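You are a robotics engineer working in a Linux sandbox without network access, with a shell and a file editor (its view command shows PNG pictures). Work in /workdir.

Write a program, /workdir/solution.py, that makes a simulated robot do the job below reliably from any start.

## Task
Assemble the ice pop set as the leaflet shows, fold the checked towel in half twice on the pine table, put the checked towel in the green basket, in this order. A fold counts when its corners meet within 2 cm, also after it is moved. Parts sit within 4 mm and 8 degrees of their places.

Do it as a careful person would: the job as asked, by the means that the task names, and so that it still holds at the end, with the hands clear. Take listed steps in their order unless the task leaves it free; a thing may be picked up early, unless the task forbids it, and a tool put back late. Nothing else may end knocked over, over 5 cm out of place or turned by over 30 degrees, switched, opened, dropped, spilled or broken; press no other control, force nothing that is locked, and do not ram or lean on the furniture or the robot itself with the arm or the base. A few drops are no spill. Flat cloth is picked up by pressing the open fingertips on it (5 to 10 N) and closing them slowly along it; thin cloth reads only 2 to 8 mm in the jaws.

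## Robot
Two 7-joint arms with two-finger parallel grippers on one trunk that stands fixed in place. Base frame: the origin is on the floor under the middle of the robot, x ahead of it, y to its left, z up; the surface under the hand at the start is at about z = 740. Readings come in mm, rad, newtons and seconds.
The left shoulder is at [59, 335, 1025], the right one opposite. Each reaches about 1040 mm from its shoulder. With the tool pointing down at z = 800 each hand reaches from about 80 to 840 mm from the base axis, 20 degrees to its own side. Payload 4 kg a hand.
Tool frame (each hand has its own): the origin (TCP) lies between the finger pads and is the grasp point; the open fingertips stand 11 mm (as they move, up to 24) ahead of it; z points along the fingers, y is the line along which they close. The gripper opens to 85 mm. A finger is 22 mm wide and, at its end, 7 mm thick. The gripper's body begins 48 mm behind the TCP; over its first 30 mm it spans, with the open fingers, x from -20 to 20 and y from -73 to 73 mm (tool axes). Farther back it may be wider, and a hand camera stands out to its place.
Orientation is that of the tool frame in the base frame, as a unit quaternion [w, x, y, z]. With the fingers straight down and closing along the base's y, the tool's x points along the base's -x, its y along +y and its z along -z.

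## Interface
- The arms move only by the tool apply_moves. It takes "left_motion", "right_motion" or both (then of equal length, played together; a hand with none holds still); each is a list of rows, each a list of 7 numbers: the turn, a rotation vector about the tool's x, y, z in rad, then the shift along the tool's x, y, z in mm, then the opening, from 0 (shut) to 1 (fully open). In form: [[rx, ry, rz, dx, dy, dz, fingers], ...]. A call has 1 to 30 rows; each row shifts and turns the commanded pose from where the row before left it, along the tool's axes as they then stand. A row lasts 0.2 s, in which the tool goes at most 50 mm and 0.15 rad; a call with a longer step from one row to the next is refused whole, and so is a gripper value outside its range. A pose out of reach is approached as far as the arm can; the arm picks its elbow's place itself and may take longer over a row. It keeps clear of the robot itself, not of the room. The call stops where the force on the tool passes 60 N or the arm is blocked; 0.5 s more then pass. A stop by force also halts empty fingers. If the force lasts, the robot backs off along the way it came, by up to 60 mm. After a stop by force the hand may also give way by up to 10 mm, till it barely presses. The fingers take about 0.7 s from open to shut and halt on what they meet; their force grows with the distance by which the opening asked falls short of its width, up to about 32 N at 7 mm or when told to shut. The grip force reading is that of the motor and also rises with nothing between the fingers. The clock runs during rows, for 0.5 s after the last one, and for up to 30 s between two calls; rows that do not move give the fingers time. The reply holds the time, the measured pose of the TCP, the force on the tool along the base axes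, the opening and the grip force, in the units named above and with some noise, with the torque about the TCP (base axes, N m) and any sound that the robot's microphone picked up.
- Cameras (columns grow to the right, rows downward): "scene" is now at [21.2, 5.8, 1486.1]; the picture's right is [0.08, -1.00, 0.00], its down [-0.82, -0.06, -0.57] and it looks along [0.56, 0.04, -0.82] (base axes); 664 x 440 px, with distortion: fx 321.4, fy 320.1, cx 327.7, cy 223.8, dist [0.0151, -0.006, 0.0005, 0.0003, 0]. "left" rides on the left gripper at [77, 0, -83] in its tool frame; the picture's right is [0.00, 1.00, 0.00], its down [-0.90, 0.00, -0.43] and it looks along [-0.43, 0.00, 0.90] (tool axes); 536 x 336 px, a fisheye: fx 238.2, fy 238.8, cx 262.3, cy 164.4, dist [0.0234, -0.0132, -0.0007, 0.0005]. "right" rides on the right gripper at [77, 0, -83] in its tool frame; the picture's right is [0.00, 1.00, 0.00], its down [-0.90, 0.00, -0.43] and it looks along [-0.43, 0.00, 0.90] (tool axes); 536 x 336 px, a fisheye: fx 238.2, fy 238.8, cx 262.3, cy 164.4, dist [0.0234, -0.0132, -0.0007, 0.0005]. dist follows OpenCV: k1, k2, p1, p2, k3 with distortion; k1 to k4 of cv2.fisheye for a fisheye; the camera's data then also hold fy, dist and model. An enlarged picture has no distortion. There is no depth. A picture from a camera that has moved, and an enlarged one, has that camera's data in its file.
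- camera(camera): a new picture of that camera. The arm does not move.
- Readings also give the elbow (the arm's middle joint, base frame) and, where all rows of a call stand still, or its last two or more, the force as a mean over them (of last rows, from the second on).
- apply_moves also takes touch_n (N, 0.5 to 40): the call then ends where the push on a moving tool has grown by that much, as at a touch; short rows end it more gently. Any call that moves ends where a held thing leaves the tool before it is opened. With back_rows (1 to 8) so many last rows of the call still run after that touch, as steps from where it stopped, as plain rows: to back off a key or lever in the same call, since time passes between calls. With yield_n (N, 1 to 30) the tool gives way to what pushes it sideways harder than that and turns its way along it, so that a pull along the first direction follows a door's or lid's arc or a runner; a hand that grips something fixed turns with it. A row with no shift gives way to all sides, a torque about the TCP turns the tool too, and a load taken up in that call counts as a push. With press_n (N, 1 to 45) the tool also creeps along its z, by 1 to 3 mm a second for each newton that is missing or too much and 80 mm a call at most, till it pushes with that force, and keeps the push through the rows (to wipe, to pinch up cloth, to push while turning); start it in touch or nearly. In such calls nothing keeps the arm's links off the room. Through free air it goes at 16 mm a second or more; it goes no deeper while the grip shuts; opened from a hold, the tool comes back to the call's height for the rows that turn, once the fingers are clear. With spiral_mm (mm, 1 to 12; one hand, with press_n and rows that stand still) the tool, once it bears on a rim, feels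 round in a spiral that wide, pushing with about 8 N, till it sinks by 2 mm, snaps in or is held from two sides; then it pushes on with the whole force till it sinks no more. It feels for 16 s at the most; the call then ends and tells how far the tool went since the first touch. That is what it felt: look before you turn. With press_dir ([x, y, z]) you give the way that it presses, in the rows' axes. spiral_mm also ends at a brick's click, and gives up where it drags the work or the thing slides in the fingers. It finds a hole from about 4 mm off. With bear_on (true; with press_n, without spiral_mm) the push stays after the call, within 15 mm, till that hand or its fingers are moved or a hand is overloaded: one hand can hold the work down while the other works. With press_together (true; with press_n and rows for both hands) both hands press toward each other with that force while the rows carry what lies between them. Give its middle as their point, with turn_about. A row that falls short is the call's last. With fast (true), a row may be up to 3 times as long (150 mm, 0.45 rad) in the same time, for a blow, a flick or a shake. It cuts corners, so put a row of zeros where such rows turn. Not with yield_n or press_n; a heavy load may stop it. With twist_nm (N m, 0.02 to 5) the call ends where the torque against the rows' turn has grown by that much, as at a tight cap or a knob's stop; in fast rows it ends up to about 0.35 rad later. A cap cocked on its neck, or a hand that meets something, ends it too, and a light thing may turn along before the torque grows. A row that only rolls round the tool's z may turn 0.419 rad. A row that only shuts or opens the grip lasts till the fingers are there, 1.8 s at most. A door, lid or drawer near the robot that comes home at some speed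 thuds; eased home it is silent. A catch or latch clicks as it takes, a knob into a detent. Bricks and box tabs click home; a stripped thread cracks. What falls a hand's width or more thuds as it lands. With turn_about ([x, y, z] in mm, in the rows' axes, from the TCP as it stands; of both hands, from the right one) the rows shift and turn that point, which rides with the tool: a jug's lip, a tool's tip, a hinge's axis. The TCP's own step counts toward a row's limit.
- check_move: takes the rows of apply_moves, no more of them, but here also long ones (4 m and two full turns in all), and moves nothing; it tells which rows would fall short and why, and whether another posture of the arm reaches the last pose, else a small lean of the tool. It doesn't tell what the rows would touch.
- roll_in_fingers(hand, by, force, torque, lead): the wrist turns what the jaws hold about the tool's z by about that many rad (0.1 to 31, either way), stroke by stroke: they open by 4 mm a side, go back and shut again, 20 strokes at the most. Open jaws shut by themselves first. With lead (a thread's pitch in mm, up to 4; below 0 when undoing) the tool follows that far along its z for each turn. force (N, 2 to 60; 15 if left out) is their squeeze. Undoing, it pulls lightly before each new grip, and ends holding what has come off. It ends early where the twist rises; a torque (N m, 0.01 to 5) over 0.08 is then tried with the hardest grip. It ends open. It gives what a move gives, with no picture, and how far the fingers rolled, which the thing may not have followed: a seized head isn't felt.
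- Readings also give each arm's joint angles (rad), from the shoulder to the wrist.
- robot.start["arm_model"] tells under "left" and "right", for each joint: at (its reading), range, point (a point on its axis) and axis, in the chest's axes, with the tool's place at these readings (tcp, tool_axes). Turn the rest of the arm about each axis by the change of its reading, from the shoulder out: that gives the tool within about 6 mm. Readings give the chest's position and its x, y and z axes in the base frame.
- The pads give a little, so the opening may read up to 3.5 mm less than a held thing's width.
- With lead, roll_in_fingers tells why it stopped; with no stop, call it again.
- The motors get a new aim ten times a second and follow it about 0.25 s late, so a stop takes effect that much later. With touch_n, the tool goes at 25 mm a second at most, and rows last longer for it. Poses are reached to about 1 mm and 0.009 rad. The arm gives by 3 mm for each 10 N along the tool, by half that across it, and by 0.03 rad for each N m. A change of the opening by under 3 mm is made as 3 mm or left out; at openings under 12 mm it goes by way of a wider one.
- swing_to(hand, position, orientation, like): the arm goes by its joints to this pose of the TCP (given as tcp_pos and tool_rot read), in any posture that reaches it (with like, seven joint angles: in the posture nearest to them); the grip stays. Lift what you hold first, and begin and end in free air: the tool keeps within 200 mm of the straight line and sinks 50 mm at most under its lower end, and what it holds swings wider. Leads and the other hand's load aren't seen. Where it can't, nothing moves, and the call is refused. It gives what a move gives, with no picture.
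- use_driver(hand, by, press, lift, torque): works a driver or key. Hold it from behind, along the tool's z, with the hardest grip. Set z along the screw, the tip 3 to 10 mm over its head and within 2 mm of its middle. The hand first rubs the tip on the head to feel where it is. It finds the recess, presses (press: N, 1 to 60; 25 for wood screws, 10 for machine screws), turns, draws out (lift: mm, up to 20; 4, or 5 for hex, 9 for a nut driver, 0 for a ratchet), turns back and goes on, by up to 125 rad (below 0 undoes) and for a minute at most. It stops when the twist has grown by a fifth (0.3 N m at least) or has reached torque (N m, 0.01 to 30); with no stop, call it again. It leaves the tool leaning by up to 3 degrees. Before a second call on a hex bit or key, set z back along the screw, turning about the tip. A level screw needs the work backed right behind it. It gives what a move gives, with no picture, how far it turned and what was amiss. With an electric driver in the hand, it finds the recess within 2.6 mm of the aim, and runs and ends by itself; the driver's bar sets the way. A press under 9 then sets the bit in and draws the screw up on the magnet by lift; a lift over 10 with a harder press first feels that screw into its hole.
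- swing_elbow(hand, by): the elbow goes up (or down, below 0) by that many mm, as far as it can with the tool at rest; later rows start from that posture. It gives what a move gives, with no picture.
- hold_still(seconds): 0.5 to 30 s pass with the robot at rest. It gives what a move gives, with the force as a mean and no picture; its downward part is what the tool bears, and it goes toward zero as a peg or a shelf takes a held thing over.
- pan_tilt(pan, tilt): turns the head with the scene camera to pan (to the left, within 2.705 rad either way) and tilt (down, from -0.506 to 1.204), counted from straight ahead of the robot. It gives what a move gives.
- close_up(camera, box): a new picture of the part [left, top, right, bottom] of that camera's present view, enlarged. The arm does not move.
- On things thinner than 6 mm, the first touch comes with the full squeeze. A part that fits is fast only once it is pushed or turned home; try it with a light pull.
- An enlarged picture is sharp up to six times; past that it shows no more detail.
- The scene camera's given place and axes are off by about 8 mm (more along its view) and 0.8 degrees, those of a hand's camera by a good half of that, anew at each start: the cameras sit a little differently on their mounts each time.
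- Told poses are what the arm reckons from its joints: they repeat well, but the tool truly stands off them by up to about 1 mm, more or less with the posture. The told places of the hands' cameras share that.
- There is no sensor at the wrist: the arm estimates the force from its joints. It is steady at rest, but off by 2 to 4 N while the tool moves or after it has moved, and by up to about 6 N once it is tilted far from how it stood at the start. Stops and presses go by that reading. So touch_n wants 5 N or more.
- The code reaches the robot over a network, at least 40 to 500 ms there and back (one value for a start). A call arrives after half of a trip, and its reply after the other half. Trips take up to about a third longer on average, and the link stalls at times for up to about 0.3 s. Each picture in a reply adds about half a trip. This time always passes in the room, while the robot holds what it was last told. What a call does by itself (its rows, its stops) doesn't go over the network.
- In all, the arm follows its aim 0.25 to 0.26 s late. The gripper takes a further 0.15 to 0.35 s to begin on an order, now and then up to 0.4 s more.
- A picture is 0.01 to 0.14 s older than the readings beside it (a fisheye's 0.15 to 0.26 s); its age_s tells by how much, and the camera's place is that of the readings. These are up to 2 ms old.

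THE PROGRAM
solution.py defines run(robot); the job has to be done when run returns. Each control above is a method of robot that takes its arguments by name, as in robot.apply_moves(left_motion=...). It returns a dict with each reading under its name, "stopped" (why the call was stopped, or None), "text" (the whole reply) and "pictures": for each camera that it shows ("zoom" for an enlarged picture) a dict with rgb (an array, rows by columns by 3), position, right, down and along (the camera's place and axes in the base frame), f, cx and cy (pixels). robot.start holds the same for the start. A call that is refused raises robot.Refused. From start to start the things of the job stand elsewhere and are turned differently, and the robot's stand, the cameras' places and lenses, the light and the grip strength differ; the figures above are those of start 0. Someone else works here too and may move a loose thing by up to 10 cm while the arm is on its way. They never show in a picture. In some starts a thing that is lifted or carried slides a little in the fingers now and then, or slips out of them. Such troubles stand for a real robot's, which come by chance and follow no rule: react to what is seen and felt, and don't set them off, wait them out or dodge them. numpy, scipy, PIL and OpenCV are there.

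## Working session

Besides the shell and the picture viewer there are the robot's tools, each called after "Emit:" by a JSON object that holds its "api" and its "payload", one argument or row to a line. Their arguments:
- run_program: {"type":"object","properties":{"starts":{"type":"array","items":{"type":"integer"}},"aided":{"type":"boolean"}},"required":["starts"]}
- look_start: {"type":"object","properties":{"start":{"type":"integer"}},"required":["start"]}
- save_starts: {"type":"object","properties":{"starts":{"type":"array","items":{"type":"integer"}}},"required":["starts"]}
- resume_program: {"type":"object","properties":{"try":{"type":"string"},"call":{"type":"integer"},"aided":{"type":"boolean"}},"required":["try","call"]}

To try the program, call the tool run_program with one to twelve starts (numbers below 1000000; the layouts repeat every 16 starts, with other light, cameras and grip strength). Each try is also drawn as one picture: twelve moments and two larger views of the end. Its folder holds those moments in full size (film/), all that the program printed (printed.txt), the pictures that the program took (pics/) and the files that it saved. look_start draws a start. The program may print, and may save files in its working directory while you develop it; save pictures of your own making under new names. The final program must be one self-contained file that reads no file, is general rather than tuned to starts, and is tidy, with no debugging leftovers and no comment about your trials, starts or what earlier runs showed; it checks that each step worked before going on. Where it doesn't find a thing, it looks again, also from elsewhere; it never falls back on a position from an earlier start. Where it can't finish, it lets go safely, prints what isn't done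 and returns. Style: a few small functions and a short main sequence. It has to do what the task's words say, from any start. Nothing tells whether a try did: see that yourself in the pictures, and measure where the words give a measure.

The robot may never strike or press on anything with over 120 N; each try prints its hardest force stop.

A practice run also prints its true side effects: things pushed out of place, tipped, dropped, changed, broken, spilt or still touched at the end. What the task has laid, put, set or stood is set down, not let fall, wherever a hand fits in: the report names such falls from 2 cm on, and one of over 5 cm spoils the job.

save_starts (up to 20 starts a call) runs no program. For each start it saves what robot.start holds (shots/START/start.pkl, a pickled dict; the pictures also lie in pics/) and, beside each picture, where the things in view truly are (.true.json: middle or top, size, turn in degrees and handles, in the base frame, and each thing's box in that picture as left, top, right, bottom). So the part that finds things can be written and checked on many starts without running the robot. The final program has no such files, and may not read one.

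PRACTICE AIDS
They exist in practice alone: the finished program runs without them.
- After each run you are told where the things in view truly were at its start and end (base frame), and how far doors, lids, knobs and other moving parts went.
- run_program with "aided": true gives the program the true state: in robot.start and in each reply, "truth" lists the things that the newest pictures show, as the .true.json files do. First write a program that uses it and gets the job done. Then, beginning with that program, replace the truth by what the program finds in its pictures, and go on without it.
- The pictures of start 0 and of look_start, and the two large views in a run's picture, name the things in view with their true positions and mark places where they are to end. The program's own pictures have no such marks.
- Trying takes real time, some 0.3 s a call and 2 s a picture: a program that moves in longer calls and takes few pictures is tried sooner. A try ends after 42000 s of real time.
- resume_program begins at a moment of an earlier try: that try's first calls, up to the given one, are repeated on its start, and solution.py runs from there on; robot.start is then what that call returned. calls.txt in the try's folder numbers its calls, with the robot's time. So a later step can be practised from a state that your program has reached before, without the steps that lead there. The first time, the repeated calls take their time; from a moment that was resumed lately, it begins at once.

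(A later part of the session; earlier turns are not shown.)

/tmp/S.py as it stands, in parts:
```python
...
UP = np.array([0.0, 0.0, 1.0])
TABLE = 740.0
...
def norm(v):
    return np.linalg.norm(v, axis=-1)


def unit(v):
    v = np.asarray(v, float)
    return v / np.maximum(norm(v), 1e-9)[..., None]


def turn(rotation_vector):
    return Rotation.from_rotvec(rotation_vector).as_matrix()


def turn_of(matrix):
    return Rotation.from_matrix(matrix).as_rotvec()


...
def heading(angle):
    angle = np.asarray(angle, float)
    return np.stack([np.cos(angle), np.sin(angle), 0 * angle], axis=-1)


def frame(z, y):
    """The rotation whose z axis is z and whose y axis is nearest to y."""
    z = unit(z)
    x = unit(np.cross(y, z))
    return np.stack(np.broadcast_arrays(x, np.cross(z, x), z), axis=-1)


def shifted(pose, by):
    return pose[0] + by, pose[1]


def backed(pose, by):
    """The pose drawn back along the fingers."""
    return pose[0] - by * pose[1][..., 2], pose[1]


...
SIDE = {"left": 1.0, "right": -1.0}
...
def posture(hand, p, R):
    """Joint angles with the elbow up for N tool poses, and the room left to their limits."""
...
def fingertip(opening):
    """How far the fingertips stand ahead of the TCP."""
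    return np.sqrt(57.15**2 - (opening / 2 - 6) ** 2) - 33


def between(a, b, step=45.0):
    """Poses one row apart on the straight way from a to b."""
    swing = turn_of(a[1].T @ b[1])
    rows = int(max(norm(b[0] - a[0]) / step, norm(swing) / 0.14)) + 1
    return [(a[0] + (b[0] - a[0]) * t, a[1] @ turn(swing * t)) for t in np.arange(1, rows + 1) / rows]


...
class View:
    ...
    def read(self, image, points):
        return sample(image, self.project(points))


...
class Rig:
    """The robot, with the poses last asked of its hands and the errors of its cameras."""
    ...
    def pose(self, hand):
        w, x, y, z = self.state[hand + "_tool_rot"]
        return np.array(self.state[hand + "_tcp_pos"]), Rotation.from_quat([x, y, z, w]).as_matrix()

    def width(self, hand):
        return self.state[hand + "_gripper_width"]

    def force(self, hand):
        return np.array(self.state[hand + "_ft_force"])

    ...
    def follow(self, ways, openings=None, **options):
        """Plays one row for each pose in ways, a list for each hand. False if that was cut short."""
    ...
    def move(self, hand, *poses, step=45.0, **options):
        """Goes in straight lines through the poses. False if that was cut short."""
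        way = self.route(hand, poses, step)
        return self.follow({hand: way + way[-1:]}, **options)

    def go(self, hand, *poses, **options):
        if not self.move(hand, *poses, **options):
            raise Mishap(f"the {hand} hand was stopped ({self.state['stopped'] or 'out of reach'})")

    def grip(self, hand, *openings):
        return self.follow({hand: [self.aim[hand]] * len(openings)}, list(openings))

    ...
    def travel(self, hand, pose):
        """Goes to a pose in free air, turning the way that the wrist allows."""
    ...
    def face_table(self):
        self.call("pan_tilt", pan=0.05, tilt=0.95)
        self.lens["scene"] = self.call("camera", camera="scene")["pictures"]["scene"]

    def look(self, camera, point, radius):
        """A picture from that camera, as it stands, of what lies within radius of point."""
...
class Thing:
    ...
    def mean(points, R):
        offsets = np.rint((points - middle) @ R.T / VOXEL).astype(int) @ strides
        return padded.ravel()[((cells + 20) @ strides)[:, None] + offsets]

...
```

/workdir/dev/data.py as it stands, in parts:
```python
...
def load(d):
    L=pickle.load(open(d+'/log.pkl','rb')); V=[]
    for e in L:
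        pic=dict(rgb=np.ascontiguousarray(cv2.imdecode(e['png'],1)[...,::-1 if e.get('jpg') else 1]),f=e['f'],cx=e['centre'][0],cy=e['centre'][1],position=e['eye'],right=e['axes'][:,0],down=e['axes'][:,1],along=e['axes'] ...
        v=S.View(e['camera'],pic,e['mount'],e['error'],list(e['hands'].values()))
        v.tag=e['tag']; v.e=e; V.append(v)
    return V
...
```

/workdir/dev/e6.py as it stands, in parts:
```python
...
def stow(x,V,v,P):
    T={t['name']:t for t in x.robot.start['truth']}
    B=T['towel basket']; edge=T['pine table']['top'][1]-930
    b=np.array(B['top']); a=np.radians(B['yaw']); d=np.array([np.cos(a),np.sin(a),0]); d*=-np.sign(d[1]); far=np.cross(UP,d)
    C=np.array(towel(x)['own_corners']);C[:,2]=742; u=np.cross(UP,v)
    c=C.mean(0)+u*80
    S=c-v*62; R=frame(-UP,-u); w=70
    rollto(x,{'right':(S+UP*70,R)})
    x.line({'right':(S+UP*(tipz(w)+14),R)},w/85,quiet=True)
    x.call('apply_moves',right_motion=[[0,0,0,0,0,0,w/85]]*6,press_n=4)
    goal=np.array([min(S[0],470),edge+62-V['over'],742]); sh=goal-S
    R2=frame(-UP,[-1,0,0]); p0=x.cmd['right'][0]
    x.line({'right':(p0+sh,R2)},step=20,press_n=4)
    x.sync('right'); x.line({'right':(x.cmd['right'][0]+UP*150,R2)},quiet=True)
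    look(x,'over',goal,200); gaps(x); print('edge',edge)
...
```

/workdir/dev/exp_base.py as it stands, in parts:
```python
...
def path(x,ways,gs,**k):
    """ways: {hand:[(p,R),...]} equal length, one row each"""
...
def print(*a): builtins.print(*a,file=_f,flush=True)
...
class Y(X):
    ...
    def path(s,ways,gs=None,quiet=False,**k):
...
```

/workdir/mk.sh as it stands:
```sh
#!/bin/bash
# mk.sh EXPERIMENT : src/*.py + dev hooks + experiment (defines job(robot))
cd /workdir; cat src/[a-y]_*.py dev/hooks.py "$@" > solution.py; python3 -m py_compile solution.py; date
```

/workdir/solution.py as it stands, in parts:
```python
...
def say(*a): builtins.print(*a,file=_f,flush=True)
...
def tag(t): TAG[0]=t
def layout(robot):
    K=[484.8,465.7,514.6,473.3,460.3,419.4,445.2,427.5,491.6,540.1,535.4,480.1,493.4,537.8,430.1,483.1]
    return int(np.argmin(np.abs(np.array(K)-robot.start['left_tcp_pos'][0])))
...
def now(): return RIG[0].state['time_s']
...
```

View /workdir/pics/m.png

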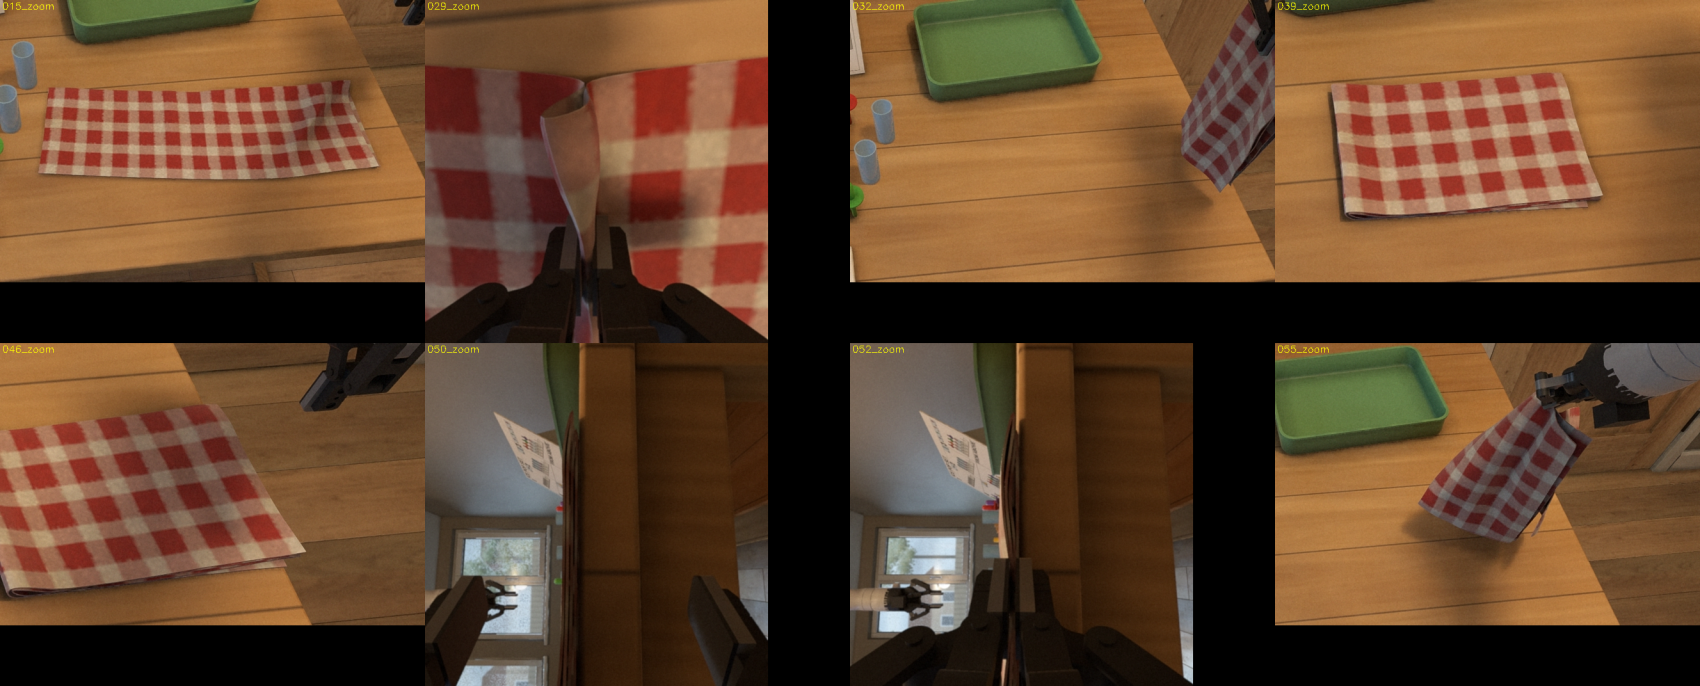

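```bash
cd /workdir && python3 -c "
import pickle
for e in pickle.load(open('runs/008_start10/log.pkl','rb')):
    for t in e['truth'] or []:
        if t['name']=='checked towel': print(e['tag'],{k:v for k,v in t.items() if k in('centre','corners')})
"; cat runs/008_start10/calls.txt | sed -n 1,12p | cut -c1-200
```

```text
fold1 {'centre': [489.0, -228.0, 742.0], 'corners': [[403.0, -472.0, 741.0], [551.0, -474.0, 758.0], [599.0, 4.0, 741.0], [443.0, 27.0, 743.0]]}
pinched2 {'centre': [495.0, -227.0, 744.0], 'corners': [[419.0, -442.0, 741.0], [573.0, -437.0, 752.0], [601.0, -30.0, 741.0], [445.0, -6.0, 743.0]]}
hang2 {'centre': [475.0, -460.0, 918.0], 'corners': [[394.0, -463.0, 1004.0], [555.0, -495.0, 807.0], [554.0, -454.0, 837.0], [394.0, -439.0, 1021.0]]}
fold2 {'centre': [494.0, -206.0, 743.0], 'corners': [[423.0, -81.0, 757.0], [420.0, -328.0, 743.0], [576.0, -331.0, 741.0], [577.0, -84.0, 753.0]]}
over {'centre': [459.0, -418.0, 743.0], 'corners': [[380.0, -298.0, 758.0], [393.0, -545.0, 750.0], [549.0, -537.0, 741.0], [535.0, -291.0, 754.0]]}
flat {'centre': [459.0, -418.0, 743.0], 'corners': [[380.0, -298.0, 758.0], [393.0, -545.0, 750.0], [549.0, -537.0, 741.0], [535.0, -291.0, 754.0]]}
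flat2 {'centre': [459.0, -418.0, 743.0], 'corners': [[380.0, -298.0, 758.0], [393.0, -546.0, 749.0], [549.0, -537.0, 741.0], [535.0, -292.0, 755.0]]}
hang3 {'centre': [465.0, -353.0, 905.0], 'corners': [[397.0, -366.0, 1043.0], [478.0, -442.0, 801.0], [522.0, -321.0, 931.0], [495.0, -247.0, 817.0]]}
in {'centre': [792.0, -182.0, 764.0], 'corners': [[716.0, -103.0, 746.0], [734.0, -312.0, 764.0], [876.0, -273.0, 756.0], [833.0, -63.0, 798.0]]}
end {'centre': [791.0, -182.0, 763.0], 'corners': [[716.0, -103.0, 745.0], [733.0, -316.0, 749.0], [877.0, -273.0, 758.0], [832.0, -62.0, 796.0]]}
1 6.6 s apply_moves
2 8.3 s apply_moves
3 10.6 s apply_moves
4 12.4 s apply_moves
5 20.7 s apply_moves
6 27.9 s apply_moves
7 29.4 s apply_moves
8 31.3 s apply_moves
9 34.3 s apply_moves
10 34.3 s close_up
11 37.5 s apply_moves
12 38.8 s apply_moves
```

```bash
cd /workdir && cp solution.py dev/last_assembly_build.py && cat > dev/cloth.py <<'E'

# ================= cloth experiment helpers
def together(rig, stops, step=45.0, **opt):
    ways={h:[] for h in stops[0]}; last=dict(rig.aim)
    for stop in stops:
        n=max(len(between(last[h],stop[h],step)) for h in stop)
        for h in stop:
            a,b=last[h],stop[h]; sw=turn_of(a[1].T@b[1])
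            ways[h]+=[(a[0]+(b[0]-a[0])*t,a[1]@turn(sw*t)) for t in np.arange(1,n+1)/n]
        last=stop
    return rig.follow({h:w+w[-1:] for h,w in ways.items()},**opt)
def T(name): return [t for t in TRUTH[0] if t['name']==name][0]
def snap(rig,name,point,r=260,cam='scene'):
    tag(name); rig.look(cam,np.array(point,float),r); tag('')
    try: t=T('checked towel')
    except IndexError: return
    C=np.array(t['own_corners']); d=lambda i,j:int(norm(C[i]-C[j]))
    say(f'{now():.0f}',name,'GAPS',[d(*p) for p in[(0,3),(1,2),(0,1),(3,2),(0,2),(1,3)]],'open',t.get('lies_open'),'top',int(t['top_z']),'rel',(C[1:]-C[0]).astype(int).tolist())
def sheet_now():
    """middle, across (away from robot), along (to the left), length, width"""
    C=np.array(T('checked towel')['corners'],float); C[:,2]=TABLE
    m=C.mean(0); C=C[np.argsort(np.arctan2(*(C-m)[:,1::-1].T))]   # near-right, far-right, far-left, near-left
    v=(C[2]+C[3]-C[0]-C[1])/2; u=(C[1]+C[2]-C[0]-C[3])/2
    return m,np.cross(unit(v),UP),unit(v),norm(v),norm(u)
def tipped(tip,R,w=0): return tip-R[:,2]*fingertip(w),R
def press(rig,hands,openings,force):
    rig.follow({h:[rig.aim[h]]*len(openings) for h in hands},list(openings),press_n=force)
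    for h in hands: rig.aim[h]=(rig.pose(h)[0]-UP*.3*force,rig.aim[h][1])
def resync(rig,*hands):
    for h in hands: rig.aim[h]=(rig.pose(h)[0],rig.aim[h][1])
def fold1(rig):
    m,u,v,L,W=sheet_now()
    G={h:(m+v*SIDE[h]*(L/2-17),frame(-UP,u*SIDE[h])) for h in SIDE}
    for h in SIDE: rig.opening[h]=56; rig.travel(h,shifted(G[h],UP*210))
    together(rig,[{h:tipped(P+UP*9,R,56) for h,(P,R) in G.items()}])
    press(rig,SIDE,[56]*6,7); press(rig,SIDE,[42,28,14,0,0,0],7)
    say('pinch w',[rig.width(h) for h in SIDE])
    s0=np.clip(560-m[0],40,135)
    def at(s,z,a=0): return {h:tipped(P+v*SIDE[h]*4+u*(s0+s)+UP*(z+1),turn(v*np.radians(a))@R) for h,(P,R) in G.items()}
    together(rig,[at(-s0,175),at(-280,170),at(-270,160),at(-190,125),at(-35,25,15),at(0,12,15)],28)
    rig.follow({h:[rig.aim[h]]*2 for h in SIDE},[30,30])
    together(rig,[{h:backed(rig.aim[h],50) for h in SIDE},{h:(backed(rig.aim[h],50)[0]+UP*130,G[h][1]) for h in SIDE}],30)
    resync(rig,*SIDE)
    together(rig,[{'left':(np.array([400,300,1000.]),G['left'][1]),'right':shifted(rig.aim['right'],[-50,-60,0])}])
    snap(rig,'fold1',m,300)
def slide(rig,edge,over,x,force=8,spin=0,inset=None):
    """drags the piece so that its right end overhangs"""
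    m,u,v,L,W=sheet_now(); X,Y=np.eye(3)[:2]
    inset=inset or over+35
    S=m if spin else m-v*(L/2-inset); w=75
    R=frame(-UP,u*(1 if spin>0 else -1))
    goal=np.array([x,edge-over+(L/2 if spin else inset),TABLE])
    rig.opening['right']=w
    rig.travel('right',(S+UP*110,R)); rig.go('right',tipped(S+UP*16,R,w))
    press(rig,['right'],[w]*6,force)
    z=UP*(rig.aim['right'][0][2]-TABLE); a=np.arctan2(u[1],u[0])
    n=4 if spin else 1
    way=[(S+(goal-S)*t+z,turn(UP*(spin*np.pi-a)*t)@R) for t in np.arange(1,n+1)/n]
    rig.move('right',*way,step=20); say('  slide F',rig.force('right'),'z',rig.pose('right')[0][2])
    rig.go('right',shifted(rig.aim['right'],UP*120)); resync(rig,'right')
    rig.go('right',shifted(rig.aim['right'],[0,edge-130-goal[1],60]))
    snap(rig,'slid',goal+[0,60,0],230)
    m,u,v,L,W=sheet_now(); say('  over',round(edge-(m-v*L/2)[1],1),'yaw',np.degrees(np.arctan2(u[1],u[0])).round(1),'L,W',round(L),round(W))
def edge_frame(u,slant,pitch):
    v=np.cross(UP,u)
    return turn(-u*np.radians(pitch))@frame(v*np.cos(np.radians(slant))+u*np.sin(np.radians(slant)),-UP)
def take_edge(rig,edge,offset,slant=0,thick=3):
    m,u,v,L,W=sheet_now(); X=np.array([1.,0,0])
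    def tip_at(t):
        P=m+u*offset; y=edge-3-11*np.sin(np.radians(t)+np.arctan2(-u[1],u[0]))
        P=P+v*(y-P[1])/v[1]; return P+UP*thick
    t=next(t for t in range(slant,60,5) if min(posture('right',*tipped(tip_at(t)-v*d,edge_frame(u,t,0)))[1][0] for d in (0,55))>.02)
    R=edge_frame(u,t,0); tip=tip_at(t)
    rig.opening['right']=85
    rig.travel('right',tipped(tip-v*55+UP*170,edge_frame(u,t,40)))
    rig.go('right',tipped(tip-v*60+UP*60,R),tipped(tip-v*55-UP*10,R),tipped(tip-UP*10,R,85),step=35)
    snap(rig,'flat',tip,70,'right')
    ws=[65,45,28,14,0,0,0]
    rig.follow({'right':[tipped(tip-UP*10*w/85,R,w) for w in ws]},ws)
    flap=L/2-(m-tip)@v
    say('  flat w',rig.width('right'),'slant',t,'flap',round(flap,1),'F',rig.force('right'))
    return m,u,v,L,tip,t,flap
def fold2(rig,edge,V):
    m,u,v,L,tip,t,flap=take_edge(rig,edge,V['off'])
    r=L/2-flap; C=tip+v*r; C[2]=TABLE
    def at(s,z,pitch): return tipped(C+v*s+UP*z,edge_frame(u,t,pitch))
    pe=V['pe']; ze={115:17,135:25}[pe]
    rig.go('right',at(-r+5,35,15),at(-.65*r,.6*r,60),at(0,.97*r,95),step=30)
    snap(rig,'top2',C+UP*80,260)
    rig.go('right',at(.5*r,.8*r,pe-10),at(.83*r,.45*r,pe),at(r+V['pull'],ze,pe),step=25)
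    snap(rig,'down2',C+v*r*.7,170)
    rig.grip('right',14,14)
    p,R=rig.aim['right']
    rig.go('right',(p+v*35+UP*8,R),(p+v*45+UP*60,R),step=12)
    rig.go('right',(p+UP*170,R))
    rig.travel('right',(np.array([450,edge-50,1000.]),edge_frame(u,t,90)))
    snap(rig,'fold2',C+v*r*.5,190)
def stow(rig,edge,V,B):
    b=np.array(B['top']); b[2]=TABLE; a=np.radians(B['yaw']); left=heading(a)*np.sign(np.sin(a)); far=np.cross(left,UP)
    way=[(135,262,90),(120,235,90),(50,185,80),(-65,60,65),(-85,28,60)]
    def wp(s,z,pitch,t): return tipped(b+far*(V['off2']-5)+left*s+UP*z,edge_frame(far,t,pitch))
    ts=[next((t for t in range(0,70,5) if posture('right',*wp(*k,t))[1][0]>.1),70) for k in way]
    m,u,v,L,tip,t,flap=take_edge(rig,edge,V['off2'],min(45,max(ts)-15) if max(ts)>15 else 0,5)
    ts=[max(k,t) for k in ts]; say('  slants',ts)
    r=L-flap
    def at(s,z,pitch): return tipped(tip+v*s+UP*z,edge_frame(u,t,pitch))
    rig.go('right',at(5,35,15),at(.4*r,.6*r,60),at(r*.8,r+80,90),step=30)
    snap(rig,'hang',tip+v*r*.8+UP*200,200)
    W=[wp(*k,t) for k,t in zip(way,ts)]
    rig.go('right',shifted(W[0],UP*55),W[0],step=30)
    rig.go('right',*W[1:],step=20)
    snap(rig,'in',b,200)
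    rig.grip('right',16,16)
    p,R=rig.aim['right']
    rig.go('right',backed((p,R),30),shifted(backed((p,R),45),UP*40),step=10)
    rig.go('right',(p+UP*150,R),(np.array([550,-500,1000.]),R))
    snap(rig,'end',b,190)
E
cat > dev/c1.py <<'E'
def job(robot):
    rig=Rig(robot); L=layout(robot); rig.face_table()
    B=T('towel basket'); edge=T('pine table')['top'][1]-930
    k=[0,1,2,3,4,5,6,7,9,10,11,15].index(L)
    V=dict(pe=[115,135][k%2],over=[35,45][k//2%2],off=[0,-15,0][k%3],pull=0,spin=[0,1,0][k//4] if k<8 else k%2,off2=0)
    say(V)
    fold1(rig)
    slide(rig,edge,V['over'],sheet_now()[0][0])
    fold2(rig,edge,V)
    slide(rig,edge,45,min(sheet_now()[0][0],470),spin=V['spin'])
    stow(rig,edge,V,B)
E
./mk.sh dev/cloth.py dev/c1.py; python3 - <<'E'
import sys; sys.path.insert(0,'/workdir/dev')
from data import *
from S import *
# check spin direction feasibility for right hand (q7)
for yv in ([1,0,0],[0,1,0],[-1,0,0],[0,-1,0]):
    print(yv,posture('right',[470,-200,770],frame(-UP,yv)))
E
```

```text
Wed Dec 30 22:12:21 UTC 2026
[1, 0, 0] (array([[0.32, 0.69, 0.  , 1.9 , 0.  , 0.54, 1.25]]), array([0.42]))
[0, 1, 0] (array([[0.32, 0.69, 0.  , 1.9 , 0.  , 0.54, 2.82]]), array([0.13]))
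[-1, 0, 0] (array([[ 0.32,  0.69,  0.  ,  1.9 ,  0.  ,  0.54, -1.89]]), array([0.42]))
[0, -1, 0] (array([[ 0.32,  0.69,  0.  ,  1.9 ,  0.  ,  0.54, -0.32]]), array([0.42]))
```

```bash
cd /workdir && python3 - <<'E'
s=open('dev/cloth.py').read()
s=s.replace("R=frame(-UP,u*(1 if spin>0 else -1))","R=frame(-UP,-u)")
s=s.replace("way=[(S+(goal-S)*t+z,turn(UP*(spin*np.pi-a)*t)@R) for t in np.arange(1,n+1)/n]","way=[(S+(goal-S)*t*.4+z,turn(UP*(spin*np.pi-a)*t)@R) for t in np.arange(1,n+1)/n]; way.append((goal+z,way[-1][1]))")
open('dev/cloth.py','w').write(s)
E
./mk.sh dev/cloth.py dev/c1.py
```

```text
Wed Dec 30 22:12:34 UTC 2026
```

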